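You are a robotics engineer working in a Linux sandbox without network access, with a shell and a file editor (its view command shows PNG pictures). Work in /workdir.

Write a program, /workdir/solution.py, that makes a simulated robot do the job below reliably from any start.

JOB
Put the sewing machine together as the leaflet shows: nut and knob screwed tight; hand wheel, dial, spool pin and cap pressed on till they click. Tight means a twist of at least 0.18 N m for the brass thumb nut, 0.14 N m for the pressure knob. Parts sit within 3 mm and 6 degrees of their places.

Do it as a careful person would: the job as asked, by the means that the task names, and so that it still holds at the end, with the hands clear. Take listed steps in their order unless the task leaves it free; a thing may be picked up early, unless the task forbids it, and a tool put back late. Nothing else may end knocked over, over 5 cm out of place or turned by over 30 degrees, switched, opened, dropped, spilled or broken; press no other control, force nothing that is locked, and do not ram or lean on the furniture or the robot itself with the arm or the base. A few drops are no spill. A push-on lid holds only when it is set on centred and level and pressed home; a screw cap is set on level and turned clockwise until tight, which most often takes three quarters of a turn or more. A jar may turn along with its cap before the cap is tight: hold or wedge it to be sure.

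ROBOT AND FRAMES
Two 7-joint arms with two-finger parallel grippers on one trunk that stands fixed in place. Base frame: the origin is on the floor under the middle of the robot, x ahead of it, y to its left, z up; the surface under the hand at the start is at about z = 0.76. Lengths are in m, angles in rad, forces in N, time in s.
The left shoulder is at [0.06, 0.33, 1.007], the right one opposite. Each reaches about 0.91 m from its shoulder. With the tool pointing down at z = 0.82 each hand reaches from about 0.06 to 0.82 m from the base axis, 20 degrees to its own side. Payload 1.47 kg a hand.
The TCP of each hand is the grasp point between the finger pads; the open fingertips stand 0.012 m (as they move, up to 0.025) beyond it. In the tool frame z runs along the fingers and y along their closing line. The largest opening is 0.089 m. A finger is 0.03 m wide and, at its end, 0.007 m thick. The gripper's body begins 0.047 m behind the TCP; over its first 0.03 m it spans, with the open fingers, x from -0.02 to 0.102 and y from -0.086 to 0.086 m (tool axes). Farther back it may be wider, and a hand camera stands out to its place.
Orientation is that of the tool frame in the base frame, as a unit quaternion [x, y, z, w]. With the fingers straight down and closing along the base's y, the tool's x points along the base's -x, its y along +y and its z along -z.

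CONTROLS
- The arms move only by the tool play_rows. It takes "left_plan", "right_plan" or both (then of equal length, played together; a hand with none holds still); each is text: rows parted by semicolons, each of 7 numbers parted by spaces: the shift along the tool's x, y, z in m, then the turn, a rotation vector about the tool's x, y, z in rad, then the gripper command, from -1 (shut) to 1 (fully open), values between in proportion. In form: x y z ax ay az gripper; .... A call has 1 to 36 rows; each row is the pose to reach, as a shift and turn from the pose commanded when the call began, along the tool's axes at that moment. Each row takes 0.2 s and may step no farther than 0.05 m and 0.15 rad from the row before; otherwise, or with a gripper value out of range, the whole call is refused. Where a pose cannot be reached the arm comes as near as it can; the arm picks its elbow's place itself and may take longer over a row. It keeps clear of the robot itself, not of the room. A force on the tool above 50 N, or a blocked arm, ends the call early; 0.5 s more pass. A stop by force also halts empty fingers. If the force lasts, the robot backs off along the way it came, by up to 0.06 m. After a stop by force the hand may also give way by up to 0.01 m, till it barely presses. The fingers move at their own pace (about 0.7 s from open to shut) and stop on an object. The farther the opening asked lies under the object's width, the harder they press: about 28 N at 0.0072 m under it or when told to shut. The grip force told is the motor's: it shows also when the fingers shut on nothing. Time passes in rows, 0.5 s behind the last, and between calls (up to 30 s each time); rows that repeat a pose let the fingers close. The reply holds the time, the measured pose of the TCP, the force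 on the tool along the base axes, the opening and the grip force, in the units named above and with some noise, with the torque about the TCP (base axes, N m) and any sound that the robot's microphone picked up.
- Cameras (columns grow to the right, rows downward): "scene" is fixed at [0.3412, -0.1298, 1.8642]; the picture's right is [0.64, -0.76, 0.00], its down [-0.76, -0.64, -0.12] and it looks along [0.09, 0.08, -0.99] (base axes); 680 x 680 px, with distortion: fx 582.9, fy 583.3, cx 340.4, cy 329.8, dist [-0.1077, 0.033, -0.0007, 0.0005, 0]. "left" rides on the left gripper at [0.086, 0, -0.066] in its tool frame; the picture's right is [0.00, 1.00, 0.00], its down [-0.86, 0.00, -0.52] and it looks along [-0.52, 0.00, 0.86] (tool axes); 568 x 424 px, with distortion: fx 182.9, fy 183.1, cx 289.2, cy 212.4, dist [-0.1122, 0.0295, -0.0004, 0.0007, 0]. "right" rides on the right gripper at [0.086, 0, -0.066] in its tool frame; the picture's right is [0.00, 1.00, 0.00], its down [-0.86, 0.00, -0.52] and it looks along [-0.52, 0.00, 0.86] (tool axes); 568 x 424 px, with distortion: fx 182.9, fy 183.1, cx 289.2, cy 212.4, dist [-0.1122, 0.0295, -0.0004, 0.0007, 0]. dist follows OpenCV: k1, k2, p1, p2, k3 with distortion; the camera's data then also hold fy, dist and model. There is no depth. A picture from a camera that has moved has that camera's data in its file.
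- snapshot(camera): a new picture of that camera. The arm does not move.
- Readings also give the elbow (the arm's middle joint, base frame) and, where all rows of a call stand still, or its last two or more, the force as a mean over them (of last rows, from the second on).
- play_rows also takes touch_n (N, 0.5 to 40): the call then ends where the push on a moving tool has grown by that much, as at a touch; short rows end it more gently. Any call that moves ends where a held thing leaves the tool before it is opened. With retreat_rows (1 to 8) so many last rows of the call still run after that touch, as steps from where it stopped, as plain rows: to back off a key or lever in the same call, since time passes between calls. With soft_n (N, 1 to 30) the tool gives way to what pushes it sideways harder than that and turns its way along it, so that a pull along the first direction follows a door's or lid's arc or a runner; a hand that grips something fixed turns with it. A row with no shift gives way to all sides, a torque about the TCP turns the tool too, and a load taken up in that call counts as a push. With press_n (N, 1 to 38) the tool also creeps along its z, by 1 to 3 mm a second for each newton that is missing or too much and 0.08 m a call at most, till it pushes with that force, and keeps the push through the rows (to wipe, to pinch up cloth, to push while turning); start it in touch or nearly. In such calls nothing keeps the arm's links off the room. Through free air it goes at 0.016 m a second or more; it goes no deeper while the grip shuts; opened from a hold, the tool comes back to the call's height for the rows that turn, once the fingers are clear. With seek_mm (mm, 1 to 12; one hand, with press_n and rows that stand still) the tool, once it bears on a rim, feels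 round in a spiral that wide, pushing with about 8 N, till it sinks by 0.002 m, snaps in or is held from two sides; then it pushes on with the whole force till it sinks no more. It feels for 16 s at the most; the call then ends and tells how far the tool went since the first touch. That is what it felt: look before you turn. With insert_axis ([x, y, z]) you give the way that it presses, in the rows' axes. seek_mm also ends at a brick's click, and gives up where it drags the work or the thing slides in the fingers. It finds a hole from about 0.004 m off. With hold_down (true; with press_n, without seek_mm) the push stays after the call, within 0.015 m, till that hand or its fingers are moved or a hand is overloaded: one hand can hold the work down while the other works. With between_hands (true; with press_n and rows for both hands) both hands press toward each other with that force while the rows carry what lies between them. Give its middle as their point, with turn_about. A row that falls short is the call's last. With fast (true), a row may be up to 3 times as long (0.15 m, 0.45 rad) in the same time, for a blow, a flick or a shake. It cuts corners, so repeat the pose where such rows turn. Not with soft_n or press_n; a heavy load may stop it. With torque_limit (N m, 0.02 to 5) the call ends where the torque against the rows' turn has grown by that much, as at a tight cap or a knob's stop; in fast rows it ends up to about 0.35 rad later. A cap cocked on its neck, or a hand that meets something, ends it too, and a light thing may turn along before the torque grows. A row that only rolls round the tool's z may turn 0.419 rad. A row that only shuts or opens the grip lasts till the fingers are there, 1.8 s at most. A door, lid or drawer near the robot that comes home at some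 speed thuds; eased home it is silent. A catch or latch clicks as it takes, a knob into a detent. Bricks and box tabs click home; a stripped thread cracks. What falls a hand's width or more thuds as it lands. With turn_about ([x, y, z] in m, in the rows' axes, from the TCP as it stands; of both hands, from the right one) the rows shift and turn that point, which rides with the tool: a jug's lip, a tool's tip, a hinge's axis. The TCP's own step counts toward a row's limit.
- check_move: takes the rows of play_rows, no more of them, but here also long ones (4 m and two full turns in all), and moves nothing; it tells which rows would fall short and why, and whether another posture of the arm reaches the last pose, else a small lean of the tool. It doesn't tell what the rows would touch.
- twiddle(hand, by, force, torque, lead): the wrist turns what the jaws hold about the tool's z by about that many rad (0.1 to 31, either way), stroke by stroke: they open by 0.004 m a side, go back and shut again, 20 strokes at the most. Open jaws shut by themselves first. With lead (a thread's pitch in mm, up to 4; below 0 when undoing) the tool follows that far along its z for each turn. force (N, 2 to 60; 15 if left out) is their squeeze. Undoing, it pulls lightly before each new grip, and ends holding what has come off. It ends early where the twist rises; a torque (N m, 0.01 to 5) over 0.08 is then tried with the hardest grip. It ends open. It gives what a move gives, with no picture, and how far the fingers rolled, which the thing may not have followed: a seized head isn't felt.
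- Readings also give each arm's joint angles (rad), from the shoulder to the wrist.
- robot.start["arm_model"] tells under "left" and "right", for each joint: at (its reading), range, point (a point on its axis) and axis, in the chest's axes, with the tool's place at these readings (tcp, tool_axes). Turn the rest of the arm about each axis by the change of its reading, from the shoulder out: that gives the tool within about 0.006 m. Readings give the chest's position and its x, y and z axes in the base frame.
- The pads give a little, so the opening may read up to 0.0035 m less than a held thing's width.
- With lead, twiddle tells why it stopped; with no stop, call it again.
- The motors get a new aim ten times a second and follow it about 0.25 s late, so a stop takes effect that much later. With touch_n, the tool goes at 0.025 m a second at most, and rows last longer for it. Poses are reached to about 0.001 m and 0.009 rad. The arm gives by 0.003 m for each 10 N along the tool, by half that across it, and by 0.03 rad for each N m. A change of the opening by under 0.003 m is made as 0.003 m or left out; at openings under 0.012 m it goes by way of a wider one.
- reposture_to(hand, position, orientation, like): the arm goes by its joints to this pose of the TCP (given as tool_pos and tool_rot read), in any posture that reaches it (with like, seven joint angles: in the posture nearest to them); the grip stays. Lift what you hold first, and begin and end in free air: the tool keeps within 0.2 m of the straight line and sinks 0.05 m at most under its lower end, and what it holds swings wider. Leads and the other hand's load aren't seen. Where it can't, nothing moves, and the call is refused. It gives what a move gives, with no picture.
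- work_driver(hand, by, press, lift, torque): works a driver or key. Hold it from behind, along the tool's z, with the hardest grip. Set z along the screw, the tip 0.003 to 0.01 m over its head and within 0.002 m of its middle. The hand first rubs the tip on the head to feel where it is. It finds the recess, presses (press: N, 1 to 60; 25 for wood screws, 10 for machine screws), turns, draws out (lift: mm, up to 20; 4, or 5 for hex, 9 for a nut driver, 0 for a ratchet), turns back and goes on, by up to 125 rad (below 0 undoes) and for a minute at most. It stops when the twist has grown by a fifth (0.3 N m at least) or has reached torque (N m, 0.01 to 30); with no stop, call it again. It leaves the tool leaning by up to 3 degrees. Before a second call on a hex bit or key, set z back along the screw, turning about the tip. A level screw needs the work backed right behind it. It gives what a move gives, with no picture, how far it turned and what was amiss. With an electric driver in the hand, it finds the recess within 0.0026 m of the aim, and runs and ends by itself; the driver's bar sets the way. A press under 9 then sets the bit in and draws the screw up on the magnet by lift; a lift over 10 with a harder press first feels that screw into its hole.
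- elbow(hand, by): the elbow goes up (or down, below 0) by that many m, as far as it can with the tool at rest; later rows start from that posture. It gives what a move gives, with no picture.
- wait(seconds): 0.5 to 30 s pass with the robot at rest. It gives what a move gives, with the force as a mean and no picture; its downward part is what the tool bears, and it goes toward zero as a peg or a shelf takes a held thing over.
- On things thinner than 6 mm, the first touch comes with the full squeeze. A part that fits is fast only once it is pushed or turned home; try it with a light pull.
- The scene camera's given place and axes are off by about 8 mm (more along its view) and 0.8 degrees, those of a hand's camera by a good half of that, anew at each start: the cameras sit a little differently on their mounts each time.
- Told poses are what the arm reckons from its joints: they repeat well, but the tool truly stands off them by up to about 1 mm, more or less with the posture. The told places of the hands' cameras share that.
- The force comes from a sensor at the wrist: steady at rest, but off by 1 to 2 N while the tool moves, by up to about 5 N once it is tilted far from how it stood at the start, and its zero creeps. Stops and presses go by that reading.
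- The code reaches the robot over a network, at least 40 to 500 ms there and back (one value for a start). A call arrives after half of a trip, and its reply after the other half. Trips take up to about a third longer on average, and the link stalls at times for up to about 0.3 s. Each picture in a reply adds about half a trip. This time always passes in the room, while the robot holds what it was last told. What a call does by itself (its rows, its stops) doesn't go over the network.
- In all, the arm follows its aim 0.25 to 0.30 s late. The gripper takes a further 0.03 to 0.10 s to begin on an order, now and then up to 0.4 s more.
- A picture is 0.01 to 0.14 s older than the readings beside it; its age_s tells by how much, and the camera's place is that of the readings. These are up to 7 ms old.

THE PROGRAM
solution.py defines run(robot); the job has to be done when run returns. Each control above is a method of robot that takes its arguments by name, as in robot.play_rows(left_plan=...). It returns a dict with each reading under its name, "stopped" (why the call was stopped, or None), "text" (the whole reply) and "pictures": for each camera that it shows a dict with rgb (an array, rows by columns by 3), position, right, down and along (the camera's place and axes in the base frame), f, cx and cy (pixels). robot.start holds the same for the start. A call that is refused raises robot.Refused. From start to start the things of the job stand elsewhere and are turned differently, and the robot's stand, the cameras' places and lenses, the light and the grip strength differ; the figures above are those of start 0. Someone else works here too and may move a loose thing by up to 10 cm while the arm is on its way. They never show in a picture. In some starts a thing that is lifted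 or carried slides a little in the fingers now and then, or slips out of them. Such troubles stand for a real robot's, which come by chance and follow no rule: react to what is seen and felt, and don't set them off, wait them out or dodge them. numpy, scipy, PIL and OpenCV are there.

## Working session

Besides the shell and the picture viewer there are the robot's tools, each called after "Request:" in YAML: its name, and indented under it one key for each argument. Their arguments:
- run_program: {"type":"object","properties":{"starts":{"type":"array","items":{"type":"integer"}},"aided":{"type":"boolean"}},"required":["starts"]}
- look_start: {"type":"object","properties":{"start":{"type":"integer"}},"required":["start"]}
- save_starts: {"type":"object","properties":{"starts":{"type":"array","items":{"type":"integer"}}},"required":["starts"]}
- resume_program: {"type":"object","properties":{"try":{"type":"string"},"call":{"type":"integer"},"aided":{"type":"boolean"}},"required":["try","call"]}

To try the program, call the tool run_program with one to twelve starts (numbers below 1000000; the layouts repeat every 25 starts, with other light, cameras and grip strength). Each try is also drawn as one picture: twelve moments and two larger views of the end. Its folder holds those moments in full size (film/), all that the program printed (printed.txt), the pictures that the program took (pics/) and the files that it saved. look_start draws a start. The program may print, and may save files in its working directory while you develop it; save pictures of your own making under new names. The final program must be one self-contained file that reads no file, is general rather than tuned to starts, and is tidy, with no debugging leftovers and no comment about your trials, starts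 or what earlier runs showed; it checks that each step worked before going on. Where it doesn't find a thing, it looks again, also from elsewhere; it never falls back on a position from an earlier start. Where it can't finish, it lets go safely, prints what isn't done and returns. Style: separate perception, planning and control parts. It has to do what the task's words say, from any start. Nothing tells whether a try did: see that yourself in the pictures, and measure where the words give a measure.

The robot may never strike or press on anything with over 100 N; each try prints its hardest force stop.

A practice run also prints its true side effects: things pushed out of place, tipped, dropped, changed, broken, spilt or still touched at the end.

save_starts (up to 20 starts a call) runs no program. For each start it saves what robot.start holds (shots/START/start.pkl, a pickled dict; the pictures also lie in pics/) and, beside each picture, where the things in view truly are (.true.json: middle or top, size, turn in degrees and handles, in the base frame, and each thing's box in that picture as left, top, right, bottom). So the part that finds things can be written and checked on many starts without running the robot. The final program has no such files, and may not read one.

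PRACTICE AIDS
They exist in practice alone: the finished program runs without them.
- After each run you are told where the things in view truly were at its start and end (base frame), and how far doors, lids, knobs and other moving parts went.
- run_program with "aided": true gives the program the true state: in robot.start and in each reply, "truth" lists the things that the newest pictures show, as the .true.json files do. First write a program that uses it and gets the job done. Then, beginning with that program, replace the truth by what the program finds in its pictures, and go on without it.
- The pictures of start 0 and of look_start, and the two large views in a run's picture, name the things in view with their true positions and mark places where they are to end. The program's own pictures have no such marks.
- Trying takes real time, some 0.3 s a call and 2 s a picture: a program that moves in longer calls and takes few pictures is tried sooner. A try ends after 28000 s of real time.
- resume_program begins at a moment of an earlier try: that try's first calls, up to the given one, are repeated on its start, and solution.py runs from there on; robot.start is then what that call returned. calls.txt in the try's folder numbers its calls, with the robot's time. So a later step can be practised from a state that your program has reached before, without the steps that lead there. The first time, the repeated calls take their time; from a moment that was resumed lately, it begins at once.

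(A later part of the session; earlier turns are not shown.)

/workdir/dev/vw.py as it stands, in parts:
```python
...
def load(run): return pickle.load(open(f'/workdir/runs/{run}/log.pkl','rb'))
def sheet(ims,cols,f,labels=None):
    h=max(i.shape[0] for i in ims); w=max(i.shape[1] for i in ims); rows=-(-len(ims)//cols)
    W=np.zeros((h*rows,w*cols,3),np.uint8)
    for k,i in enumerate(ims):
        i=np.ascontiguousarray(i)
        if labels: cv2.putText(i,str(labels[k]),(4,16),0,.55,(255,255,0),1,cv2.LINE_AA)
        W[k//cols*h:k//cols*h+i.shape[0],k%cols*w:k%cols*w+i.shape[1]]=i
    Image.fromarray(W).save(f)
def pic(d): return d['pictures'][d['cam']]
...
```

```bash
cd /workdir; cat dev/p0_head.py; cat dev/p2_fit.py
```

```text
"""Assembles the toy sewing machine of the leaflet with two arms.

Layout of this file:
  1. geometry    frames, and the shapes of the parts, the kit's board and the hand
  2. perception  fits those shapes to the edges and colours in the pictures
  3. planning    kinematics, clearance, and the choice of hand, grasp and path
  4. control     guarded moves, gripping and feeling parts into place
  5. the job     the leaflet's steps in their order, each checked before the next

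Lengths are in metres, except in the shape tables, which are in millimetres.
"""
import math

import cv2
import numpy as np
from scipy import ndimage
from scipy.spatial.transform import Rotation

MM = 0.001
DEG = math.pi / 180
X, Y, Z = np.eye(3)
HANDS = ("left", "right")


# =============================================================================
# 1. Geometry
# =============================================================================

def unit(v):
    v = np.asarray(v, float)
    return v / (np.linalg.norm(v, axis=-1, keepdims=True) + 1e-12)


def turn(vector):
    """Rotation matrix of a rotation vector."""
    return cv2.Rodrigues(np.asarray(vector, float))[0]


def turn_vector(matrix):
    return Rotation.from_matrix(matrix).as_rotvec()


def turn_between(a, b):
    """The shortest rotation that takes direction a to direction b."""
    a, b = unit(a), unit(b)
    axis = np.cross(a, b)
    if np.linalg.norm(axis) < 1e-6:
        axis = np.cross(a, Y if abs(a[1]) < 0.9 else X)
    return turn(unit(axis) * angle_between(a, b))


def angle_between(a, b):
    return math.acos(np.clip(unit(a) @ unit(b), -1, 1))


def frame(position=(0, 0, 0), axes=None):
    pose = np.eye(4)
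    pose[:3, 3] = position
    if axes is not None:
        pose[:3, :3] = axes
    return pose


def frame_mm(position, axis=Z):
    return frame(np.asarray(position, float) * MM, turn_between(Z, axis))


def inverse(pose):
    return frame(-pose[:3, :3].T @ pose[:3, 3], pose[:3, :3].T)


def carry(pose, points):
    return points @ pose[:3, :3].T + pose[:3, 3]


def shifted(pose, shift):
    return frame(pose[:3, 3] + shift, pose[:3, :3])


def nudged(pose, step):
    """The pose after a shift and a turn about its own origin, both along the outer axes."""
    return frame(pose[:3, 3] + step[:3], turn(step[3:]) @ pose[:3, :3])


def difference(pose, origin):
    """The step that nudges origin onto pose."""
    return np.r_[pose[:3, 3] - origin[:3, 3], turn_vector(pose[:3, :3] @ origin[:3, :3].T)]


def heading(angle):
    return np.array([math.cos(angle), math.sin(angle), 0.0])


class Solids:
    """A set of boxes and cylinders (round about their own z), for sight lines and clearance."""

    def __init__(self, poses=(), halves=(), rounds=()):
        self.poses = np.reshape(poses, (-1, 4, 4))
        self.halves = np.reshape(halves, (-1, 3))
        self.rounds = np.array(rounds, bool)

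    def __add__(self, other):
        return Solids(np.r_[self.poses, other.poses], np.r_[self.halves, other.halves],
                      np.r_[self.rounds, other.rounds])

    def at(self, pose):
        return Solids(pose @ self.poses, self.halves, self.rounds)

    def subset(self, keep):
        return Solids(self.poses[keep], self.halves[keep], self.rounds[keep])

    def local(self, points):
        return (points[None] - self.poses[:, None, :3, 3]) @ self.poses[:, :3, :3]

    def distances(self, points):
        """Signed distance from each solid (rows) to each point (columns)."""
        p = np.abs(self.local(points))
        p[self.rounds, :, 0] = np.hypot(p[self.rounds, :, 0], p[self.rounds, :, 1])
        p[self.rounds, :, 1] = -1.0
        p -= self.halves[:, None]
        inside = np.minimum(np.maximum(np.maximum(p[..., 0], p[..., 1]), p[..., 2]), 0)
        np.maximum(p, 0, out=p)
        return np.sqrt(np.einsum("kni,kni->kn", p, p)) + inside

    def near(self, point, radius):
        return self.subset(self.distances(point[None])[:, 0] < radius)

    def hide(self, points, eye):
        """Which of the points can't be seen from the eye."""
        if not len(self.poses) or not len(points):
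            return np.zeros(len(points), bool)
        start = self.local(points)
        ray = self.local(eye[None]) - start + 1e-12
        half = self.halves[:, None] - 0.3 * MM
        a, b = (-half - start) / ray, (half - start) / ray
        enter, leave = np.minimum(a, b).max(-1), np.maximum(a, b).min(-1)
        o, d = start[self.rounds, :, :2], ray[self.rounds, :, :2]
        dd, od = (d * d).sum(-1), (o * d).sum(-1)
        square = od * od - dd * ((o * o).sum(-1) - half[self.rounds, :, 0] ** 2)
        root = np.sign(square) * np.sqrt(np.abs(square))
        enter[self.rounds] = np.maximum(enter[self.rounds], (-od - root) / dd)
        leave[self.rounds] = np.minimum(leave[self.rounds], (-od + root) / dd)
        return ((enter < leave) & (leave > 0) & (enter < 1)).any(0)


class Shape:
    """A rigid thing in its own frame: edge samples, coloured skin samples and solids.

    An edge sample has a point, a tangent, the normals of the two faces that meet there, the
    radius to which it is rounded, a side (+1 or -1 on the outline of a rod, else 0), a length
    and a weight.  The building methods take millimetres.
    """

    def __init__(self, spacing=2.0):
        self.spacing = spacing
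        self.edges = np.zeros((0, 16))
        self.skin = np.zeros((0, 6))
        self.paints = np.zeros(0, object)
        self.solids = Solids()

    def _edge(self, at, points, tangent, n1, n2, length, bevel=0.0, side=0, weight=1.0):
        rows = np.zeros((len(points), 16))
        rows[:, :3] = carry(at, points * MM)
        for column, direction in ((3, tangent), (6, n1), (9, n2)):
            rows[:, column:column + 3] = unit(direction) @ at[:3, :3].T
        rows[:, 12:] = bevel * MM, side, length / len(points) * MM, weight
        self.edges = np.r_[self.edges, rows]

    def _skin(self, at, points, normal, paint):
        if paint:
            normals = np.broadcast_to(unit(normal) @ at[:3, :3].T, points.shape)
            self.skin = np.r_[self.skin, np.c_[carry(at, points * MM), normals]]
            self.paints = np.r_[self.paints, [paint] * len(points)]

    def _between(self, a, b, spacing=None):
        a, b = np.asarray(a, float), np.asarray(b, float)
        count = max(1, round(np.linalg.norm(b - a) / (spacing or self.spacing) + 0.013))
        return a + np.multiply.outer((np.arange(count) + 0.5) / count, b - a)

    def _around(self, radius, start=0.0, end=2 * math.pi, spacing=None):
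        spacing = min(spacing or self.spacing, 0.5 * radius + 0.1) / (radius + 0.1)
        angles = self._between(start, end, spacing)
        return np.c_[np.cos(angles), np.sin(angles), 0 * angles]

    def line(self, a, b, n1=Z, n2=None, bevel=0.0, weight=1.0):
        along = np.subtract(b, a)
        self._edge(np.eye(4), self._between(a, b), along, n1, n1 if n2 is None else n2,
                   np.linalg.norm(along), bevel, weight=weight)
        return self

    def circle(self, centre, radius, axis=Z, n1=(0, 1), n2=(0, 1), bevel=0.0, weight=1.0,
               arc=(0.0, 2 * math.pi)):
        """A round edge; its faces' normals are given as (outward, along the axis)."""
        out = self._around(radius, *arc)
        self._edge(frame_mm(centre, axis), out * radius, np.cross(Z, out),
                   n1[0] * out + n1[1] * Z, n2[0] * out + n2[1] * Z,
                   radius * (arc[1] - arc[0]), bevel, weight=weight)
        return self

    def rectangle(self, x, y, z, weight=1.0):
        """The outline of a level patch that faces up."""
        corners = [(x[0], y[0], z), (x[1], y[0], z), (x[1], y[1], z), (x[0], y[1], z)]
        for a, b in zip(corners, corners[1:] + corners[:1]):
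            self.line(a, b, weight=weight)
        return self

    def spot(self, centre, radius, axis=Z, paint="hole", weight=1.0):
        """The mouth of a hole, or a round mark."""
        points = np.r_[self._around(0.4 * radius, spacing=3.0) * 0.4 * radius]
        self._skin(frame_mm(centre, axis), points, Z, paint)
        return self.circle(centre, radius, axis, weight=weight)

    def box(self, x, y, z, shrink=0.0):
        low, high = np.array([x, y, z], float).T * MM
        half = (high - low) / 2 - shrink * MM
        self.solids += Solids(frame((low + high) / 2), half, [False])
        return self

    def cylinder(self, centre, radius, z, axis=Z):
        pose = frame_mm(centre, axis) @ frame_mm((0, 0, (z[0] + z[1]) / 2))
        self.solids += Solids(pose, np.array([radius, radius, (z[1] - z[0]) / 2]) * MM, [True])
        return self

    def lathe(self, profile, centre=(0, 0, 0), axis=Z):
        """A round body.  The profile runs up its outside, in rows of (radius, height, weight of
        the edge there, paint of the face that follows)."""
        at = frame_mm(centre, axis)
        knots = np.array([row[:2] for row in profile], float)
        normals = unit(np.diff(knots, axis=0)[:, ::-1] * [1, -1])
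        for i, (radius, height, weight, paint) in enumerate(profile):
            if weight:
                self.circle(carry(at, Z * height * MM) / MM, radius, axis, normals[max(i - 1, 0)],
                            normals[min(i, len(normals) - 1)], weight=weight)
            if i == len(normals):
                break
            (next_radius, next_height), normal = knots[i + 1], normals[i]
            if normal[0] > 0.99:
                self.cylinder(centre, min(radius, next_radius), (height, next_height), axis)
                if next_height - height >= 2.5:
                    for side in (-1, 1):
                        self._edge(at, self._between(Z * height, Z * next_height), Z, X, X,
                                   next_height - height, (radius + next_radius) / 2, side)
            for r, z in self._between(knots[i], knots[i + 1], 2 * self.spacing):
                out = self._around(r, spacing=2 * self.spacing)
                self._skin(at, out * r + Z * z, normal[0] * out + normal[1] * Z, paint)
        return self

    def block(self, x, y, z, paint=None, corner=0.0, bevel=0.0, weights=(1.0, 1.0, 1.0),
              solid=True):
        """A block with upright corners rounded by corner and level edges rounded by bevel.
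        The weights are those of its bottom, upright and top edges."""
        centres = [(x[1] - corner, y[1] - corner), (x[0] + corner, y[1] - corner),
                   (x[0] + corner, y[0] + corner), (x[1] - corner, y[0] + corner)]
        for i, centre in enumerate(centres):
            before, out = heading(i * math.pi / 2), heading((i + 1) * math.pi / 2)
            a, b = np.r_[centre, 0] + corner * out, np.r_[centres[(i + 1) % 4], 0] + corner * out
            for height, up, weight in ((z[0], -1, weights[0]), (z[1], 1, weights[2])):
                if weight:
                    self.line(a + Z * height, b + Z * height, out, up * Z, bevel, weight)
                    if corner > 2.5:
                        self.circle((*centre, height), corner, Z, (1, 0), (0, up), bevel, weight,
                                    (i * math.pi / 2, (i + 1) * math.pi / 2))
            if weights[1]:
                tip = a + corner * before
                self.line(tip + Z * (z[0] + bevel), tip + Z * (z[1] - bevel), before, out, corner,
                          weights[1])
            for height in self._between(z[0] + bevel, z[1] - bevel, 2 * self.spacing):
                self._skin(np.eye(4), self._between(a, b, 2 * self.spacing) + Z * height, out, paint)
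        inset = 0.3 * corner + bevel
        for along in self._between(x[0] + inset, x[1] - inset, 2 * self.spacing):
            row = self._between((along, y[0] + inset, 0), (along, y[1] - inset, 0), 2 * self.spacing)
            self._skin(np.eye(4), row + Z * z[1], Z, paint)
            self._skin(np.eye(4), row + Z * z[0], -Z, paint)
        return self.box(x, y, z, 0.3 * bevel) if solid and corner <= bevel else (
            self._rounded_solid(x, y, z, corner, bevel) if solid else self)

    def _rounded_solid(self, x, y, z, corner, bevel):
        cut = 0.6 * corner
        self.box((x[0] + cut, x[1] - cut), y, z, 0.3 * bevel)
        return self.box(x, (y[0] + cut, y[1] - cut), z, 0.3 * bevel)

    def outline(self, eye):
        """Edge points as seen from the eye, and their weights (zero where they face away)."""
        point, tangent, n1, n2 = (self.edges[:, i:i + 3] for i in (0, 3, 6, 9))
        bevel, side, _, weight = self.edges[:, 12:].T
        mitre = (n1 + n2) / (1 + dot(n1, n2))[:, None]
        core = point - (bevel * (side == 0))[:, None] * mitre
        sight = eye - core
        sight -= dot(sight, tangent)[:, None] * tangent
        lean = np.minimum(bevel / (np.linalg.norm(sight, axis=1) + 1e-9), 1)
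        sight = unit(sight)
        facing = (dot(n1, sight) > lean + 0.03) * 1 + (dot(n2, sight) > lean + 0.03)
        across = np.cross(tangent, sight)
        across *= np.where(side == 0, np.sign(dot(across, mitre)), side)[:, None]
        grazing = across * np.sqrt(1 - lean ** 2)[:, None] + sight * lean[:, None]
        rim = (side != 0) | (facing == 1)
        normal = np.where(rim[:, None], grazing, unit(mitre))
        shown = rim | ((facing == 2) & (bevel < 1.1 * MM))
        return core + bevel[:, None] * normal, weight * shown


def dot(a, b):
    return np.einsum("...i,...i->...", a, b)


# =============================================================================
# 2. Perception
# =============================================================================

class View:
    """One picture with its camera.  `told` is the camera's pose as the robot tells it; `mount`
    is the correction to it, shared by all pictures of that camera."""

    def __init__(self, picture, mount, blockers=None):
        left, _, right = np.linalg.svd(np.c_[picture["right"], picture["down"], picture["along"]])
        self.told = frame(picture["position"], left @ right)
        self.mount = mount
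        self.blockers = blockers or Solids()
        self.focal = np.array([picture["f"], picture.get("fy", picture["f"])])
        self.centre = np.array([picture["cx"], picture["cy"]])
        self.lens = np.array(picture.get("dist", np.zeros(5)), float)
        self.rgb = np.asarray(picture["rgb"])
        self.white = np.ones(3)
        self._maps = None

    @property
    def pose(self):
        return self.told @ self.mount.pose

    @property
    def eye(self):
        return self.pose[:3, 3]

    def maps(self):
        """The smoothed picture and its slopes along columns and rows."""
        if self._maps is None:
            smooth = cv2.GaussianBlur(self.rgb.astype(np.float32), (0, 0), 0.6)
            self._maps = (smooth, cv2.Scharr(smooth, -1, 1, 0) / 32, cv2.Scharr(smooth, -1, 0, 1) / 32)
        return self._maps

    def project(self, points, pose=None):
        p = carry(inverse(self.pose if pose is None else pose), points)
        depth = np.maximum(p[..., 2], 0.2 * np.linalg.norm(p, axis=-1))
        x, y = p[..., 0] / depth, p[..., 1] / depth
        k1, k2, p1, p2, k3 = self.lens
        r = x * x + y * y
        radial = 1 + r * (k1 + r * (k2 + r * k3))
        return self.centre + self.focal * np.stack([x * radial + 2 * p1 * x * y + p2 * (r + 2 * x * x),
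                                                    y * radial + 2 * p2 * x * y + p1 * (r + 2 * y * y)], -1)

    def inside(self, pixels, border=4):
        height, width = self.rgb.shape[:2]
        return ((pixels[..., 0] > border) & (pixels[..., 0] < width - 1 - border)
                & (pixels[..., 1] > border) & (pixels[..., 1] < height - 1 - border))

    def sees(self, points, solids):
        return self.inside(self.project(points)) & ~(solids + self.blockers).hide(points, self.eye)


class Mount:
    """How a camera truly sits, relative to its told pose."""

    def __init__(self):
        self.pose = np.eye(4)


def sample(image, pixels, method=cv2.INTER_LINEAR):
    grid = pixels.reshape(len(pixels), -1, 2).astype(np.float32)
    values = cv2.remap(image, grid, None, method, borderMode=cv2.BORDER_REPLICATE)
    return values.reshape(pixels.shape[:-1] + image.shape[2:])


def edge_strength(across, along, brightness):
    """How surely a slope across a line, against that along it, is an edge (0 to 1)."""
    power = np.maximum(across ** 2 - 1.5 * along ** 2, 0)
    return power / (power + (1.6 + 0.022 * brightness) ** 2)


class Trace:
    """The edges of a shape that one view shows, and the picture's edges next to each sample."""

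    def __init__(self, shape, pose, view, others, reach=None):
        self.view = view
        points, weight = shape.outline(carry(inverse(pose), view.eye))
        index = np.flatnonzero(weight > 0)
        self.index = index[view.sees(carry(pose, points[index]), shape.solids.at(pose) + others)]
        self.points = points[self.index]
        self.pixels = view.project(carry(pose, self.points))
        edges = shape.edges[self.index]
        run = view.project(carry(pose, self.points + edges[:, 3:6] * edges[:, 14:15])) - self.pixels
        self.weight = weight[self.index] * np.minimum(np.linalg.norm(run, axis=1), 3.0)
        self.tangent = unit(run)
        self.normal = self.tangent[:, ::-1] * [1, -1]
        if reach and len(self.index):
            self._probe(reach)

    def _probe(self, reach):
        offsets = np.arange(-reach - 0.5, reach + 0.6, 0.5)
        line = self.pixels[:, None] + offsets[:, None] * self.normal[:, None]
        spots = line[:, :, None] + np.array([-0.7, 0.7])[:, None] * self.tangent[:, None, None]
        smooth, slope_x, slope_y = self.view.maps()
        gx, gy = (sample(slope, spots, cv2.INTER_CUBIC).mean(2) for slope in (slope_x, slope_y))
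        nx, ny = self.normal.T[:, :, None, None]
        across = np.linalg.norm(gx * nx + gy * ny, axis=-1)
        along = np.linalg.norm(gx * ny - gy * nx, axis=-1)
        before, here, after = across[:, :-2], across[:, 1:-1], across[:, 2:]
        peak = (here >= before) & (here > after)
        self.offsets = offsets[1:-1] + peak * 0.25 * (before - after) / (before - 2 * here + after - 1e-6)
        dominance = here / (ndimage.maximum_filter1d(across, 11, axis=1)[:, 1:-1] + 1e-6)
        self.strength = (peak * np.minimum(1, 2.5 * dominance) ** 2
                         * edge_strength(across, along, sample(smooth, line).mean(-1))[:, 1:-1])

    def misses(self, pixels, spread):
        """For samples now at these pixels: the way to the likeliest edge, and its support."""
        gap = self.offsets - dot(pixels - self.pixels, self.normal)[:, None]
        support = self.strength * np.exp(-0.5 * (gap / spread) ** 2)
        best = support.argmax(1)[:, None]
        return np.take_along_axis(gap, best, 1)[:, 0], np.take_along_axis(support, best, 1)[:, 0]

    def slopes(self, pose):
        """How far each sample moves along its normal as the pose is nudged."""
        points = carry(pose, self.points)
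        moved = self.view.project(points[:, None] + np.r_[np.eye(3), [np.zeros(3)]] * 1e-5)
        push = dot(moved[:, :3] - moved[:, 3:], self.normal[:, None]) / 1e-5
        return moved[:, 3], np.c_[push, np.cross(points - pose[:3, 3], push)]


def traces_of(shape, pose, views, others, reach):
    traces = (Trace(shape, pose, view, others, reach) for view in views)
    return [trace for trace in traces if len(trace.index) > 3]


EDGE_NOISE = 0.9


def fit_pose(shape, pose, views, slack, others=Solids(), spreads=(2.5, 1.2, 0.7), prior=None):
    """The pose near the given one that lays the shape's edges on those of the pictures.  slack
    tells how far it may stray from the prior: three shifts and three turns, along the outer axes."""
    prior = pose if prior is None else prior
    stiffness = np.diag(1 / np.square(slack)) if np.ndim(slack) == 1 else slack
    for spread in spreads:
        traces = traces_of(shape, pose, views, others, math.ceil(2.2 * spread + 0.5))
        for narrowing in (1.0, 0.85, 0.7):
            matrix, pull = stiffness.copy(), stiffness @ difference(prior, pose)
            for trace in traces:
                pixels, slopes = trace.slopes(pose)
                gap, support = trace.misses(pixels, spread * narrowing)
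                weight = trace.weight * support / EDGE_NOISE ** 2
                matrix += slopes.T @ (slopes * weight[:, None])
                pull += slopes.T @ (weight * gap)
            pose = nudged(pose, np.linalg.solve(matrix, pull))
    return pose


def edge_support(shape, pose, views, others=Solids()):
    """The length of the shape's edges that the pictures bear out, and the length in view."""
    found = total = 0.0
    for trace in traces_of(shape, pose, views, others, 2):
        found += trace.weight @ trace.misses(trace.pixels, 0.7)[1]
        total += trace.weight.sum()
    return found, total
```

```bash
cd /workdir; cat dev/xlib.py; cat dev/e3.py; cat dev/meas.py; cat dev/vw.py
```

```text
import math, pickle, time
import numpy as np
from scipy.spatial.transform import Rotation as Rot

def pose(p, R):
    T=np.eye(4); T[:3,:3]=R; T[:3,3]=p; return T
def rotv(v): return Rot.from_rotvec(np.asarray(v,float)).as_matrix()
def logr(R): return Rot.from_matrix(R).as_rotvec()
DOWN=np.diag([-1.,1,-1])
def down(yaw=0., pitch=0., roll=0.):
    return rotv([0,0,math.radians(yaw)])@DOWN@rotv([0,math.radians(pitch),0])@rotv([math.radians(roll),0,0])
CAM=np.array([0.086,0,-0.066])
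class X:
    def __init__(s, robot):
        s.r=robot; s.last=robot.start; s.g={'left':1.,'right':1.}; s.log=[]; s.n=0
    def T(s,h):
        return pose(s.last[h+'_tool_pos'], Rot.from_quat(s.last[h+'_tool_rot']).as_matrix())
    def call(s,name,**k):
        r=getattr(s.r,name)(**k); s.n+=1; s.last={**s.last,**r}
        return r
    def rows(s,h,T,step=0.045,turn=0.14,hold=0,g=None):
        D=np.linalg.inv(s.T(h))@T; v=logr(D[:3,:3]); d=D[:3,3]
        n=max(1,math.ceil(np.linalg.norm(d)/step),math.ceil(np.linalg.norm(v)/turn))
        g=s.g[h] if g is None else g
        R=[list(d*i/n)+list(v*i/n)+[g] for i in range(1,n+1)]
        return R+[R[-1]]*hold
    def txt(s,R): return ';'.join(' '.join('%.5f'%x for x in r) for r in R)
    def move(s,h,T,step=0.045,turn=0.14,hold=0,**k):
        while True:
            R=s.rows(h,T,step,turn,hold)
            r=s.call('play_rows',**{h+'_plan':s.txt(R[:36])},**k)
            if len(R)<=36 or r['stopped']: break
        E=np.linalg.inv(T)@s.T(h)
        print('move',s.n,h,'err mm',np.round(E[:3,3]*1000,1),'deg',np.round(np.degrees(logr(E[:3,:3])),2),r['stopped'],list(r['pictures']),'q',r[h+'_joint angles'],'t',r['t'])
        return r
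    def snap(s,c,tag=''):
        r=s.call('snapshot',camera=c)
        d=dict(s.last); d['tag']=tag; d['cam']=c; s.log.append(d); return r
    def save(s,f='log.pkl'): pickle.dump(s.log,open(f,'wb'))
    def camat(s,target,dist,R):
        along=R@np.array([-0.5176,0,0.8557])
        return pose(np.asarray(target)-dist*along-R@CAM,R)

class Kin:
    def __init__(s,start,h):
        m=start['arm_model'][h]
        s.at=np.array(m['at']); s.lim=np.array(m['range']); c=np.array(start['chest position'])
        s.P=np.array(m['point'])+c; s.A=np.array(m['axis']); s.A/=np.linalg.norm(s.A,axis=1)[:,None]
        R=np.array(m['tool_axes']).T; u,_,v=np.linalg.svd(R)
        s.T0=pose(np.array(m['tcp'])+c,u@v)
    def fk(s,q):
        R=np.eye(3); t=np.zeros(3); P=[];A=[]
        Rs=Rot.from_rotvec(s.A*(q-s.at)[:,None]).as_matrix()
        for i in range(7):
            P.append(R@s.P[i]+t); A.append(R@s.A[i])
            t=t+R@(s.P[i]-Rs[i]@s.P[i]); R=R@Rs[i]
        T=pose(t,R)@s.T0; P=np.array(P); A=np.array(A)
        return T,P,np.vstack([np.cross(A,T[:3,3]-P).T,A.T])
    def ik(s,T,q,n=60,pull=0.3):
        q=np.array(q,float)
        for i in range(n):
            F,P,J=s.fk(q)
            e=np.r_[T[:3,3]-F[:3,3],0.3*logr(T[:3,:3]@F[:3,:3].T)]; J=J*np.array([1,1,1,.3,.3,.3])[:,None]
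            Jp=J.T@np.linalg.inv(J@J.T+1e-4*np.eye(6))
            z=np.zeros(7); z[2]=-pull*q[2]*(i<n-10)
            d=Jp@e+z-Jp@(J@z); d*=min(1,0.3/(np.abs(d).max()+1e-9))
            q=q+d; q[6]=(q[6]+np.pi)%(2*np.pi)-np.pi; q=np.clip(q,s.lim[:,0]+.03,s.lim[:,1]-.03)
        return q,np.linalg.norm(e)
    def natural(s,T,h):
        sh=s.P[0]; az=math.atan2(T[1,3]-sh[1],T[0,3]-sh[0])*np.sign(s.A[0][2])
        best=None
        for q7 in (0,2,-2):
            q,e=s.ik(T,[az,-0.2,0,1.7,0,1.2,q7])
            if best is None or e<best[1]-1e-4: best=(q,e)
        return best
def glide(x,h,K,T,zsafe=None,**k):
    q0=np.array(x.last[h+'_joint angles']); q1,e=K.natural(T,h)
    if e>1e-3: print('unreach',np.round(T[:3,3],3),e); return None
    T0=x.T(h); n=60
    Rs=[K.fk(q0+(q1-q0)*i/n)[0][:3,:3] for i in range(n+1)]
    path=[]
    a=T0[:3,3].copy(); b=T[:3,3].copy(); a2=a.copy(); b2=b.copy()
    if zsafe: a2[2]=max(a[2],zsafe); b2[2]=max(b[2],zsafe)
    for i in range(1,21): path.append(pose(a+(a2-a)*i/20,T0[:3,:3]))
    for i in range(n+1): path.append(pose(a2+(b2-a2)*i/n,Rs[i]))
    for i in range(1,21): path.append(pose(b2+(b-b2)*i/20,T[:3,:3]))
    way=[];cur=T0
    for i,P in enumerate(path):
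        nx=path[i+1] if i+1<len(path) else None
        if nx is None or i in(19,20+n) or np.linalg.norm(nx[:3,3]-cur[:3,3])>0.042 or np.linalg.norm(logr(cur[:3,:3].T@nx[:3,:3]))>0.135:
            way.append(P); cur=P
    way+= [T]*2
    while way:
        B=np.linalg.inv(x.T(h)); R=[]
        while way and len(R)<36:
            D=B@way[0]; v=logr(D[:3,:3])
            if np.linalg.norm(v)>2.6: break
            R.append(list(D[:3,3])+list(v)+[x.g[h]]); way.pop(0)
        try: r=x.call('play_rows',**{h+'_plan':x.txt(R)},**k)
        except x.r.Refused as ex: print('refused',ex); return None
        if r['stopped']: print('STOPPED',r['stopped']); return r
    E=np.linalg.inv(T)@x.T(h)
    print('glide',x.n,h,'mm',np.round(E[:3,3]*1000,1),'deg',np.round(np.degrees(logr(E[:3,:3])),2),'q',np.round(r[h+'_joint angles'],2),'nat',np.round(q1,2),'t',r['t'])
    return r
def short(r,h): return {k:r[k] for k in r if k in('stopped','t') or (k.startswith(h) and 'joint' not in k and 'elbow' not in k) or not k.startswith(('left','right','chest','text','pictures','truth'))}
def run(robot):
    x=X(robot); x.t0=time.time(); K={h:Kin(robot.start,h) for h in('left','right')}
    glide(x,'left',K['left'],pose([.40,.30,1.1],down(-40)))
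    glide(x,'right',K['right'],pose([.42,-.10,1.06],down(0)))
    R=down(-90,-75); glide(x,'left',K['left'],pose(np.array([.42,.12,1.12])-R@CAM,R))
    for yaw in (0,90,180):
        glide(x,'right',K['right'],pose([.42,-.10,1.06],down(yaw)))
        for g in (1,-.35):
            x.g['right']=g; x.move('right',x.T('right'),hold=3); x.snap('left',f'hand_{yaw}_{g}')
    glide(x,'right',K['right'],pose([.35,-.42,1.08],down(90)))
    glide(x,'left',K['left'],pose([.44,.06,.86],down(-90)),zsafe=1.03)
    for g in (1,.5,0,-.4,-.7,-1,-.7,-.4,-.3,-.35,-.33):
        x.g['left']=g; r=x.move('left',x.T('left'),hold=3); x.snap('left',f'fing_{g}'); print('W',g,r['left_grip_width'],r['left_grasp_force'])
    p0=x.last['pictures']['left']['position']
    for d in ([0,0,0],[.2,0,0],[.2,0,0],[.2,0,0],[-.2,0,0],[-.5,0,0],[1,0,0],[0,.2,0],[0,.2,0],[0,-.5,0],[0,1,0],[0,0,.3],[0,0,-.3],[0,0,-1],[0,0,0]):
        r=x.call('play_rows',left_plan=x.txt([list(np.array(d)/1000)+[0,0,0,x.g['left']]]*2)); x.snap('left','step'); p=x.last['pictures']['left']['position']
        print('step',d,np.round(x.T('left')[:3,:3].T@(p-p0)*1000,2),r['left_tool_pos'],r['t']); p0=p
    x.g['left']=-1
    glide(x,'left',K['left'],pose([.40,.27,.82],down(-90)),zsafe=.95)
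    for tn,step in((2,.002),(3,.005),(1,.0005)):
        r=x.move('left',pose([.40,.27,.79],down(-90)),step=step,touch_n=tn); print(short(r,'left')); 
        r=x.call('wait',seconds=.5); print(short(r,'left')); x.snap('left','touch'); print(x.last['pictures']['left']['position'])
        r=x.call('play_rows',left_plan=x.txt([[0,0,-.005,0,0,0,-1]]*2)); print(short(r,'left'))
    r=x.call('play_rows',left_plan=x.txt([[0,0,0,0,0,0,-1]]*10),press_n=10); print(short(r,'left'))
    r=x.call('play_rows',left_plan=x.txt([[0,0,-.005,0,0,0,-1]]*2)); print(short(r,'left'))
    r=x.call('play_rows',left_plan=x.txt([[0,0,0,0,0,0,-1]]*5),press_n=10,seek_mm=2); print(short(r,'left')); print(r['text'].split('chest position')[0][-400:])
    r=x.call('play_rows',left_plan=x.txt([[0,0,-.03,0,0,0,-1]]*2)); print(short(r,'left'))
    x.save()
    for i in range(12): print('.'*200)
"""dev tool: fit dimensions of a parametric shape to many views"""
import sys,pickle; sys.path.insert(0,'/workdir/dev')
exec(open('/workdir/dev/p0_head.py').read()); exec(open('/workdir/dev/p2_fit.py').read())
from vw import sheet
np.set_printoptions(precision=2,suppress=True,linewidth=170)
def overlay(view,items,c,half,n=360,gain=1.3,others=Solids()):
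    u=view.project(np.array([c]))[0]; r=half/np.linalg.norm(c-view.eye)*view.focal[0]/max(.6,unit(c-view.eye)@view.pose[:3,2]); s=n/(2*r)
    M=np.array([[s,0,n/2-s*u[0]],[0,s,n/2-s*u[1]]]); im=np.clip(cv2.warpAffine(view.rgb,M,(n,n),flags=cv2.INTER_CUBIC)*gain,0,255).astype(np.uint8)
    for shape,pose in items:
        t=Trace(shape,pose,view,others,2)
        if len(t.index)<1: continue
        g,sup=t.misses(t.pixels,.7)
        for p,q in zip(t.pixels,sup):
            cv2.circle(im,tuple(np.round((M@np.r_[p,1])*8).astype(int)),8,(0,255,0) if q>.4 else (255,0,0),-1,cv2.LINE_AA,3)
    return im
def measure(build,par,views,free=None,spreads=(3,2,1.2,.8,.7,.7),others=Solids(),sig=3.,mounts=(),per_view=0.,quiet=False):
    par=dict(par); free=free or list(par); p0=np.array([par[k] for k in free],float); x=p0.copy(); I=np.eye(4)
    def mk(x): 
        r=build(type('P',(),{**par,**dict(zip(free,x))})); return r if isinstance(r,tuple) else (r,I)
    n=len(x); nm=6*len(mounts); nv=3*len(views)*(per_view>0); off=np.zeros(nv); base=[v.told.copy() for v in views]
    for sp in spreads:
        S,T=mk(x); SS=[]
        for k in range(n):
            for h in(1e-3,-1e-3):
                y=x.copy(); y[k]+=h; S2,T2=mk(y)
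                if len(S2.edges)==len(S.edges): break
            SS.append((S2,T2,h))
        data=[]
        for vi,v in enumerate(views):
            t=Trace(S,T,v,others,math.ceil(2.2*sp+.5))
            if len(t.index)<4: continue
            J=np.zeros((len(t.index),n+nm+nv))
            for k,(S2,T2,h) in enumerate(SS):
                P=S2.outline(carry(inverse(T2),v.eye))[0][t.index]; J[:,k]=dot(v.project(carry(T2,P))-t.pixels,t.normal)/h
            J[np.abs(J).max(1)>50]=0
            W=carry(T,t.points)
            for mi,m in enumerate(mounts):
                if v.mount is m:
                    for k in range(6):
                        d=np.zeros(6); d[k]=1e-6*(1 if k<3 else 10); J[:,n+6*mi+k]=dot(v.project(W,v.pose@nudged(I,d))-t.pixels,t.normal)/1e-3
            if nv: J[:,n+nm+3*vi:n+nm+3*vi+3]=-t.slopes(T)[1][:,:3]*1e-3
            data.append((t,J))
        d=np.zeros(n+nm+nv); pri=np.r_[np.ones(n)/sig**2,np.ones(nm)/25,np.ones(nv)/(per_view or 1)**2]; r0=np.r_[p0-x,np.zeros(nm),-off]
        for nar in(1,.9,.8,.7):
            H=np.diag(pri); g=pri*(r0-d)
            for t,J in data:
                gap,sup=t.misses(t.pixels+(J@d)[:,None]*t.normal,sp*nar); w=t.weight*sup/.8; H=H+J.T@(J*w[:,None]); g=g+J.T@(w*gap)
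            d+=np.linalg.solve(H,g)
        x+=d[:n]
        for mi,m in enumerate(mounts): m.pose=m.pose@nudged(I,d[n+6*mi:n+6*mi+6]*np.array([1e-3]*3+[1e-2]*3))
        if nv:
            off+=d[n+nm:]
            for vi,v in enumerate(views): v.told=shifted(base[vi],off[3*vi:3*vi+3]*1e-3)
    sd=np.sqrt(np.diag(np.linalg.inv(H)))[:n]; S,T=mk(x); f,tt=edge_support(S,T,views,others)
    if not quiet: print(' '.join(f'{k}={v:.2f}'+(f'(±{s:.1f})' if s>.15 else '') for k,v,s in zip(free,x,sd)),'| support %.2f'%(f/tt))
    measure.off=off.reshape(-1,3)
    par.update(zip(free,x)); return par,S,T
def show(S,T,views,c,half,f='/tmp/a.png',cols=4,n=400,others=Solids(),labels=None):
    sheet([overlay(v,[(S,T)],np.array(c),half,n,others=others) for v in views],cols,f,labels or [getattr(v,'tag','') for v in views])
_a=math.asin(0.517); LENS=frame([.0863,0,-.0666],np.array([[0,-math.cos(_a),-math.sin(_a)],[1,0,0],[0,-math.sin(_a),math.cos(_a)]]))
def views006():
    L=pickle.load(open('/workdir/runs/006_start3/log.pkl','rb')); M={}
    for h in HANDS:
        M[h]=Mount(); M[h].pose=nudged(np.eye(4),np.array({'left':[.76,-3.0,-2.05,-.02,-.19,-.24],'right':[-.45,.2,-4.1,-.08,.13,-.76]}[h])*np.array([1e-3]*3+[DEG]*3))
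    G=Shape().box((-17,17),(-10,10),(-20,26)).box((-20,20),(-40,40),(-47,-12)).box((-24,24),(-70,70),(-120,-46)).box((-38,38),(-60,60),(-150,-64)).solids
    V={}
    for i,d in enumerate(L):
        if d['cam']=='scene': continue
        v=View(d['pictures'][d['cam']],M[d['cam']]); v.told=shifted(v.told,np.array([.92e-3,-.3e-3,0])); v.blockers=G.at(v.told@inverse(LENS)); v.tag=i; v.hand=d['cam']; V[i]=v
    return V,M
def near(V,c,k,hand=None,dmax=.3):
    c=np.array(c); L=[v for v in V.values() if (hand is None or v.hand==hand) and v.sees(c[None],Solids())[0] and np.linalg.norm(v.eye-c)<dmax]
    return sorted(L,key=lambda v:np.linalg.norm(v.eye-c))[:k]
import pickle, numpy as np, cv2
from PIL import Image
def load(run): return pickle.load(open(f'/workdir/runs/{run}/log.pkl','rb'))
def sheet(ims,cols,f,labels=None):
    h=max(i.shape[0] for i in ims); w=max(i.shape[1] for i in ims); rows=-(-len(ims)//cols)
    W=np.zeros((h*rows,w*cols,3),np.uint8)
    for k,i in enumerate(ims):
        i=np.ascontiguousarray(i)
        if labels: cv2.putText(i,str(labels[k]),(4,16),0,.55,(255,255,0),1,cv2.LINE_AA)
        W[k//cols*h:k//cols*h+i.shape[0],k%cols*w:k%cols*w+i.shape[1]]=i
    Image.fromarray(W).save(f)
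def pic(d): return d['pictures'][d['cam']]
def proj(p,X):
    X=np.atleast_2d(X)-p['position']; x=X@p['right']/(X@p['along']); y=X@p['down']/(X@p['along'])
    k1,k2,p1,p2,k3=p['dist']; r=x*x+y*y; s=1+k1*r+k2*r*r+k3*r**3
    return np.c_[p['f']*(x*s+2*p1*x*y+p2*(r+2*x*x))+p['cx'],p['fy']*(y*s+p1*(r+2*y*y)+2*p2*x*y)+p['cy']]
def lookat(p,c,half,n=480,gain=1.):
    """virtual upright camera centred on c"""
    c=np.array(c); a=c-p['position']; a/=np.linalg.norm(a)
    r=np.cross(a,[0,0,1.]) if abs(a[2])<.9 else -p['right']+a*(a@p['right']); r/=np.linalg.norm(r); d=np.cross(a,r)
    u=np.linspace(-half,half,n); U,V=np.meshgrid(u,u)
    m=proj(p,(c+U[...,None]*r+V[...,None]*d).reshape(-1,3)).reshape(n,n,2).astype(np.float32)
    im=cv2.remap(p['rgb'],m[...,0],m[...,1],cv2.INTER_CUBIC)
    return np.clip(im*gain,0,255).astype(np.uint8)
def some(L,items,f,cols=4,n=420,gain=1.3):
    ims=[];lab=[]
    for c,half,ids in items:
        for i in ids: ims.append(lookat(pic(L[i]),c,half,n,gain)); lab.append(f'{i} {L[i]["tag"]}')
    sheet(ims,cols,f,lab)
```

```bash
cd /workdir; cd dev; python -c "
from vw import *
L=load('007_start3')
print([(i,d['tag']) for i,d in enumerate(L)])
sheet([pic(d)['rgb'] for d in L[:6]],3,'/tmp/a.png',[d['tag'] for d in L[:6]])
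sheet([pic(d)['rgb'] for d in L[6:12]],3,'/tmp/b.png',[d['tag'] for d in L[6:12]])
"; cat m1.py m2.py m3.py | cut -c1-260
```

```text
[(0, 'hand_0_1'), (1, 'hand_0_-0.35'), (2, 'hand_90_1'), (3, 'hand_90_-0.35'), (4, 'hand_180_1'), (5, 'hand_180_-0.35'), (6, 'fing_1'), (7, 'fing_0.5'), (8, 'fing_0'), (9, 'fing_-0.4'), (10, 'fing_-0.7'), (11, 'fing_-1'), (12, 'fing_-0.7'), (13, 'fing_-0.4'), (14, 'fing_-0.3'), (15, 'fing_-0.35'), (16, 'fing_-0.33'), (17, 'step'), (18, 'step'), (19, 'step'), (20, 'step'), (21, 'step'), (22, 'step'), (23, 'step'), (24, 'step'), (25, 'step'), (26, 'step'), (27, 'step'), (28, 'step'), (29, 'step'), (30, 'step'), (31, 'step'), (32, 'touch'), (33, 'touch'), (34, 'touch')]
exec(open('/workdir/dev/meas.py').read())
V,M=views006()
def bed(p):
    s=Shape(3.0); w=(p.wy-p.ww/2,p.wy+p.ww/2); t=p.top
    s.block((-p.hx,p.hx),(-p.hy,p.hy),(780,t),corner=p.cr,bevel=p.bv,weights=(0,0,1),solid=False)
    s.box((-p.hx,p.hx),(-p.hy+8,w[0]),(769,t),.5).box((-p.hx+8,p.hx-8),(w[1],p.hy),(769,t),.5).box((-p.hx,p.w0),w,(769,t),.5).box((p.w1,p.hx),w,(769,t),.5)
    s.box((p.w0,p.l0),w,(769,p.ledge)).box((p.l1,p.w1),w,(769,p.ledge))
    s.rectangle((p.w0,p.w1),w,t); s.rectangle((p.l0,p.l1),w,p.floor)
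    for x in(p.l0,p.l1): s.line((x,w[0],p.ledge),(x,w[1],p.ledge))
    s.circle((p.rx,p.wy,p.rz),p.ro).circle((p.rx,p.wy,p.rz),p.ri)
    for y in(-p.pd,p.pd): s.lathe([(p.pr,p.floor,0,None),(p.pr,p.floor+5,0,None)],(p.px,p.wy+y,0))
    s.lathe([(p.rr,t+12,0,None),(p.rr,p.rt,1,None),(0,p.rt,0,None)],(p.ox,p.oy,0))
    for k in(0,1):
        a=[p.sa,p.sa-p.st][k]; b=[p.sb,p.sb-p.st][k]; s.rectangle((p.ox-a,p.ox+a),(p.oy-b,p.oy+b),p.sz,.5)
    return s,frame(np.array([p.X,p.Y,0])*MM,turn(Z*p.yaw*.01))
par=dict(X=455,Y=0,yaw=0,hx=65,hy=133,cr=15,bv=1,top=807,wy=85,ww=61,w0=-56,w1=37,l0=-48,l1=29,ledge=804,floor=789,rx=-27,rz=792,ro=19.5,ri=17,px=13,pd=8,pr=2,rr=3.5,rt=947,ox=13,oy=-85,sa=27,sb=28,st=3,sz=816)
vs=[V[i] for i in list(range(1,9))+[9,15,34,42,43,44,45,46,47,48]]
par,S,T=measure(bed,par,vs,spreads=(4,3,3,2,2,1.2,.8,.7),sig=2)
par,S,T=measure(bed,par,vs,spreads=(1.2,.8,.7,.7),mounts=list(M.values()),per_view=.4,sig=1)
print(measure.off); 
for h in M: print(h,difference(M[h].pose,np.eye(4))*np.array([1e3]*3+[57.3]*3))
sheet([overlay(V[i],[(S,T)],np.array(c),h,440) for i,c,h in[(1,[.455,.06,.8],.09),(2,[.445,.085,.8],.06),(6,[.445,.085,.8],.06),(4,[.445,.085,.8],.06),(44,[.468,-.085,.82],.07),(46,[.468,-.085,.82],.07),(45,[.468,-.085,.93],.03),(42,[.468,-.085,.82],.07)]],4,'
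exec(open('/workdir/dev/meas.py').read())
V,M=views006(); ims=[]
def at(p,R=None): return frame(np.array([p.X,p.Y,p.Z])*MM,R)
def go(name,f,par,half,k=7,fixed=(),hand=None,ids=None,dz=6):
    c=np.array([par['X'],par['Y'],par['Z']+dz])*MM; vs=[V[i] for i in ids] if ids else near(V,c,k,hand); print(name,[v.tag for v in vs])
    keep=[v.told.copy() for v in vs]
    par,S,T=measure(f,par,vs,[k for k in par if k not in fixed],spreads=(2,1.5,1.2,.8,.7),sig=1.5,per_view=.25)
    ims.extend([overlay(v,[(S,T)],c,half,230) for v in vs[:4]])
    for v,t in zip(vs,keep): v.told=t
go('case',lambda p:(Shape(1.5).lathe([(0,0,0,None),(p.r,0,1,None),(p.r,p.h,1,None),(p.ri,p.h,1,None),(p.ri,p.f,0,None)]),at(p)),dict(X=474,Y=191,Z=769,r=16,h=8.6,ri=11,f=2),.022)
go('bobbin',lambda p:(Shape(1.5).lathe([(0,0,0,None),(p.r,0,0,None),(p.r,p.t,1,None),(p.rt,p.t,0,None),(p.rt,p.h-p.t,0,None),(p.r,p.h-p.t,0,None),(p.r,p.h,1,None),(0,p.h,0,None)]).spot((0,0,p.h),p.ri),at(p)),dict(X=383,Y=172,Z=769,r=10,h=12,ri=2.8,t=1,rt=9),.0
go('knob',lambda p:(Shape(1.5).lathe([(0,0,0,None),(p.r,0,1,None),(p.r,p.h1,1,None),(p.r2,p.h,1,None),(0,p.h,0,None)]),at(p)),dict(X=514,Y=292,Z=769,r=12.3,h=17,h1=13.5,r2=10.5),.02)
go('dog',lambda p:(Shape(1.5).block((-p.a,p.a),(-p.b,p.b),(0,p.h),corner=1.5,bevel=.5).spot((0,p.d,p.h),p.ri).spot((0,-p.d,p.h),p.ri).box((-9,9),(-14,-12),(12,14.5)).box((-9,9),(12,14),(12,14.5)).box((-9,9),(-1,1),(12,14.5)),at(p,turn(Z*p.yaw*.01))),dict(X=451
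go('nut',lambda p:(Shape(1.5).lathe([(0,p.h0,0,None),(p.r,p.h0,1,None),(p.r,p.h-p.c,0,None),(p.r-p.c,p.h,1,None),(0,p.h,0,None)]).spot((0,0,p.h),p.ri),at(p)),dict(X=267,Y=2,Z=760,r=13.2,h=14,h0=4,c=.7,ri=4.2),.02,fixed=['Z'],ids=[64,65,66,32,34,26])
go('cap',lambda p:(Shape(1.5).lathe([(0,0,0,None),(p.r,0,1,None),(p.r,p.h1,1,None),(p.r2,p.h,1,None),(0,p.h,0,None)]),at(p)),dict(X=260,Y=-156,Z=760,r=12,h=12,h1=9,r2=10),.02,hand='right')
go('felt',lambda p:(Shape(1.5).lathe([(0,0,0,None),(p.r,0,1,None),(p.r,p.h,1,None),(0,p.h,0,None)]).spot((0,0,p.h),p.ri),at(p)),dict(X=330,Y=-200,Z=777,r=14,h=4,ri=3.5),.02,hand='right',dz=2)
go('reel',lambda p:(Shape(1.5).lathe([(0,0,0,None),(p.r,0,1,None),(p.r,p.h-2,1,None),(p.r,p.h,0,None),(0,p.h,0,None)]).circle((0,0,p.h),p.r2).spot((0,0,p.h),p.ri),at(p)),dict(X=522,Y=-285,Z=769,r=12.3,h=40,ri=3.5,r2=11),.03,hand='right',dz=30)
go('dial',lambda p:(Shape(1.5).lathe([(0,0,0,None),(p.r2,0,1,None),(p.r,2,0,None),(p.r,p.h,1,None),(p.rs,p.h,0,None),(p.rs,p.l-2,0,None),(p.rs-1.5,p.l,1,None),(0,p.l,0,None)]),at(p,turn(Y*math.pi/2))),dict(X=310,Y=200,Z=783,r=14,r2=12.5,h=19,l=30,rs=3),.028,dz
go('wheel',lambda p:(Shape(2).lathe([(0,0,0,None),(p.r3,0,1,None),(p.r2,0,1,None),(p.r,p.c,1,None),(p.r,p.h-p.c,1,None),(p.r2,p.h,1,None),(p.rs,p.h,0,None),(p.rs,p.l-2,0,None),(p.rs-1.5,p.l,1,None),(0,p.l,0,None)]),at(p,turn(-X*math.pi/2))),dict(X=566,Y=-233,Z
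go('pin',lambda p:(Shape(1.5).lathe([(0,0,0,None),(p.rf,0,1,None),(p.rf,p.t,1,None),(p.r,p.t,0,None),(p.r,p.h1,0,None),(p.r2,p.h1+2,0,None),(p.r2,p.h-1.5,0,None),(1,p.h,1,None),(0,p.h,0,None)]),at(p)),dict(X=565,Y=-285,Z=783,rf=8,t=2.5,r=3,h1=44,r2=2.2,h=55),.
go('bar',lambda p:(Shape(1.5).lathe([(0,0,0,None),(p.r,0,1,None),(p.r,p.h-p.c,1,None),(p.r-p.c,p.h,1,None),(0,p.h,0,None)]),at(p)),dict(X=565,Y=280,Z=881,r=7,h=17,c=1.2),.025,ids=[24,25,22,39])
sheet(ims,8,'/tmp/a.png')
src=open('/tmp/m2.py').read().split("go('case'")[0].replace('half,230','half,400'); exec(src)
def arm(p):
    s=Shape(3)
    s.block((-p.b,p.b),(p.y0,p.y1+8),(p.z0,p.z1),corner=p.r,bevel=p.r,weights=(0,0,1))
    for k in(-1,1): s.line((k*p.b,36,p.z0),(k*p.b,p.y1,p.z0),k*X,-Z,1.5)
    s.block((-p.b,p.b),(p.y0,p.y2),(0,p.z1-3),corner=p.r,weights=(0,1,0))
    s.block((-p.h,p.h),(p.y1,p.y3),(p.z2,p.z3),corner=p.rh,bevel=p.rh)
    s.rectangle((-p.sw,p.sw),(p.s0,p.s1),p.z1).rectangle((-p.sv,p.sv),(p.s0,p.s1),p.z1)
    s.spot((0,0,p.z1),p.r0).spot((p.bx,p.by,p.z3),p.br).circle((p.bx,p.by,p.z3),p.br2)
    s.spot((-p.b,p.dy,p.dz),p.dr,-X).spot((p.wx,p.y0,p.wz),p.wr,-Y)
    s.lathe([(p.kr,p.z3,0,None),(p.kr,p.kz,1,None),(0,p.kz,0,None)],(p.kx,p.ky,0))
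    s.lathe([(p.pr,p.z1,0,None),(p.pr,p.pz-2,0,None),(1,p.pz,1,None),(0,p.pz,0,None)],(0,p.py,0))
    s.box((-30,30),(114,134),(0,76))
    return s,at(p,turn(np.array([p.rx,p.ry,p.yaw])*.01))
go('arm',arm,dict(X=588,Y=-85,Z=769,rx=0,ry=0,yaw=0,b=22,y0=-24,y2=24,y1=148,y3=192,z0=76,z1=114,z2=44,z3=119,h=29,r=3,rh=6,sw=10,sv=3,s0=17,s1=110,r0=4.8,bx=-14,by=170,br=3.5,br2=6,dy=102,dz=95,dr=3.5,wx=0,wz=92,wr=4,kr=3,kz=131,kx=14,ky=170,pr=2.5,py=127,pz=
def cover(p):
    s=Shape(3).block((-p.a,p.a),(p.y0,p.y1),(0,p.h),corner=p.c)
    s.spot((0,0,p.h),p.r0).spot((0,p.h1,p.h),p.r1).spot((0,p.h2,p.h),p.r2)
    s.lathe([(p.wr,p.h,0,None),(p.wr,p.wz,1,None),(p.sr,p.wz,0,None),(p.sr,p.sz-2,0,None),(1.2,p.sz,1,None),(0,p.sz,0,None)],(0,p.wy,0))
    return s,at(p,turn(Z*p.yaw*.01))
go('cover',cover,dict(X=330,Y=-58,Z=777,yaw=0,a=19,y0=-22,y1=142,h=10,c=8,r0=4.6,h1=52,r1=3,h2=128,r2=3.4,wy=98,wr=7,wz=12,sr=2.2,sz=27),.07,ids=[32,33,34,35,26,64,65,66,1,28])
def plate(p):
    s=Shape(3).block((-p.a,p.a),(-p.b,p.b),(0,p.h),corner=.5,bevel=.5).block((p.x0,p.x1),(p.y0,p.y1),(p.h,p.t),corner=1,bevel=1,weights=(.5,1,1))
    for y in(-p.d,0,p.d): s.rectangle((p.s0,p.s1),(y-p.sw,y+p.sw),p.h)
    s.spot((p.nx,0,p.h),p.nr)
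    return s,at(p,turn(Z*p.yaw*.01))
go('plate',plate,dict(X=555,Y=195,Z=777,yaw=0,a=46,b=29.4,h=4,x0=-35,x1=5,y0=-24,y1=-16,t=17,d=12.5,s0=12,s1=32,sw=1.3,nx=6,nr=2),.06,ids=[17,18,19,20,9,10,12,22,39,16,21])
sheet(ims,4,'/tmp/a.png')
# racks and board
def rack(p):
    s=Shape(4).block((p.x0,p.x1),(p.y0,p.y1),(769,p.t),corner=1,bevel=.5); return s,np.eye(4)
go('post',rack,dict(X=565,Y=280,Z=830,x0=554,x1=576,y0=269,y1=291,t=881),.06,fixed='XYZ',ids=[24,25,22,21,23,17,9])
go('pinblock',rack,dict(X=565,Y=-285,Z=775,x0=554,x1=576,y0=-296,y1=-274,t=782),.06,fixed='XYZ',ids=[53,54,57,55])
def board(p):
    s=Shape(8).block((p.x0,p.x1),(p.y0,p.y1),(760,p.t),corner=p.c,bevel=0,weights=(1,0,1)).box((390,520),(-135,135),(769,809)).box((560,620),(-110,110),(769,890)); return s,np.eye(4)
go('board',board,dict(X=455,Y=0,Z=769,x0=292,x1=612,y0=-322,y1=318,t=769,c=10),.06,fixed='XYZ',ids=[22,9,18,20,26,32,34,64,65,58,60,62,57,53,50,48,36,28])
```

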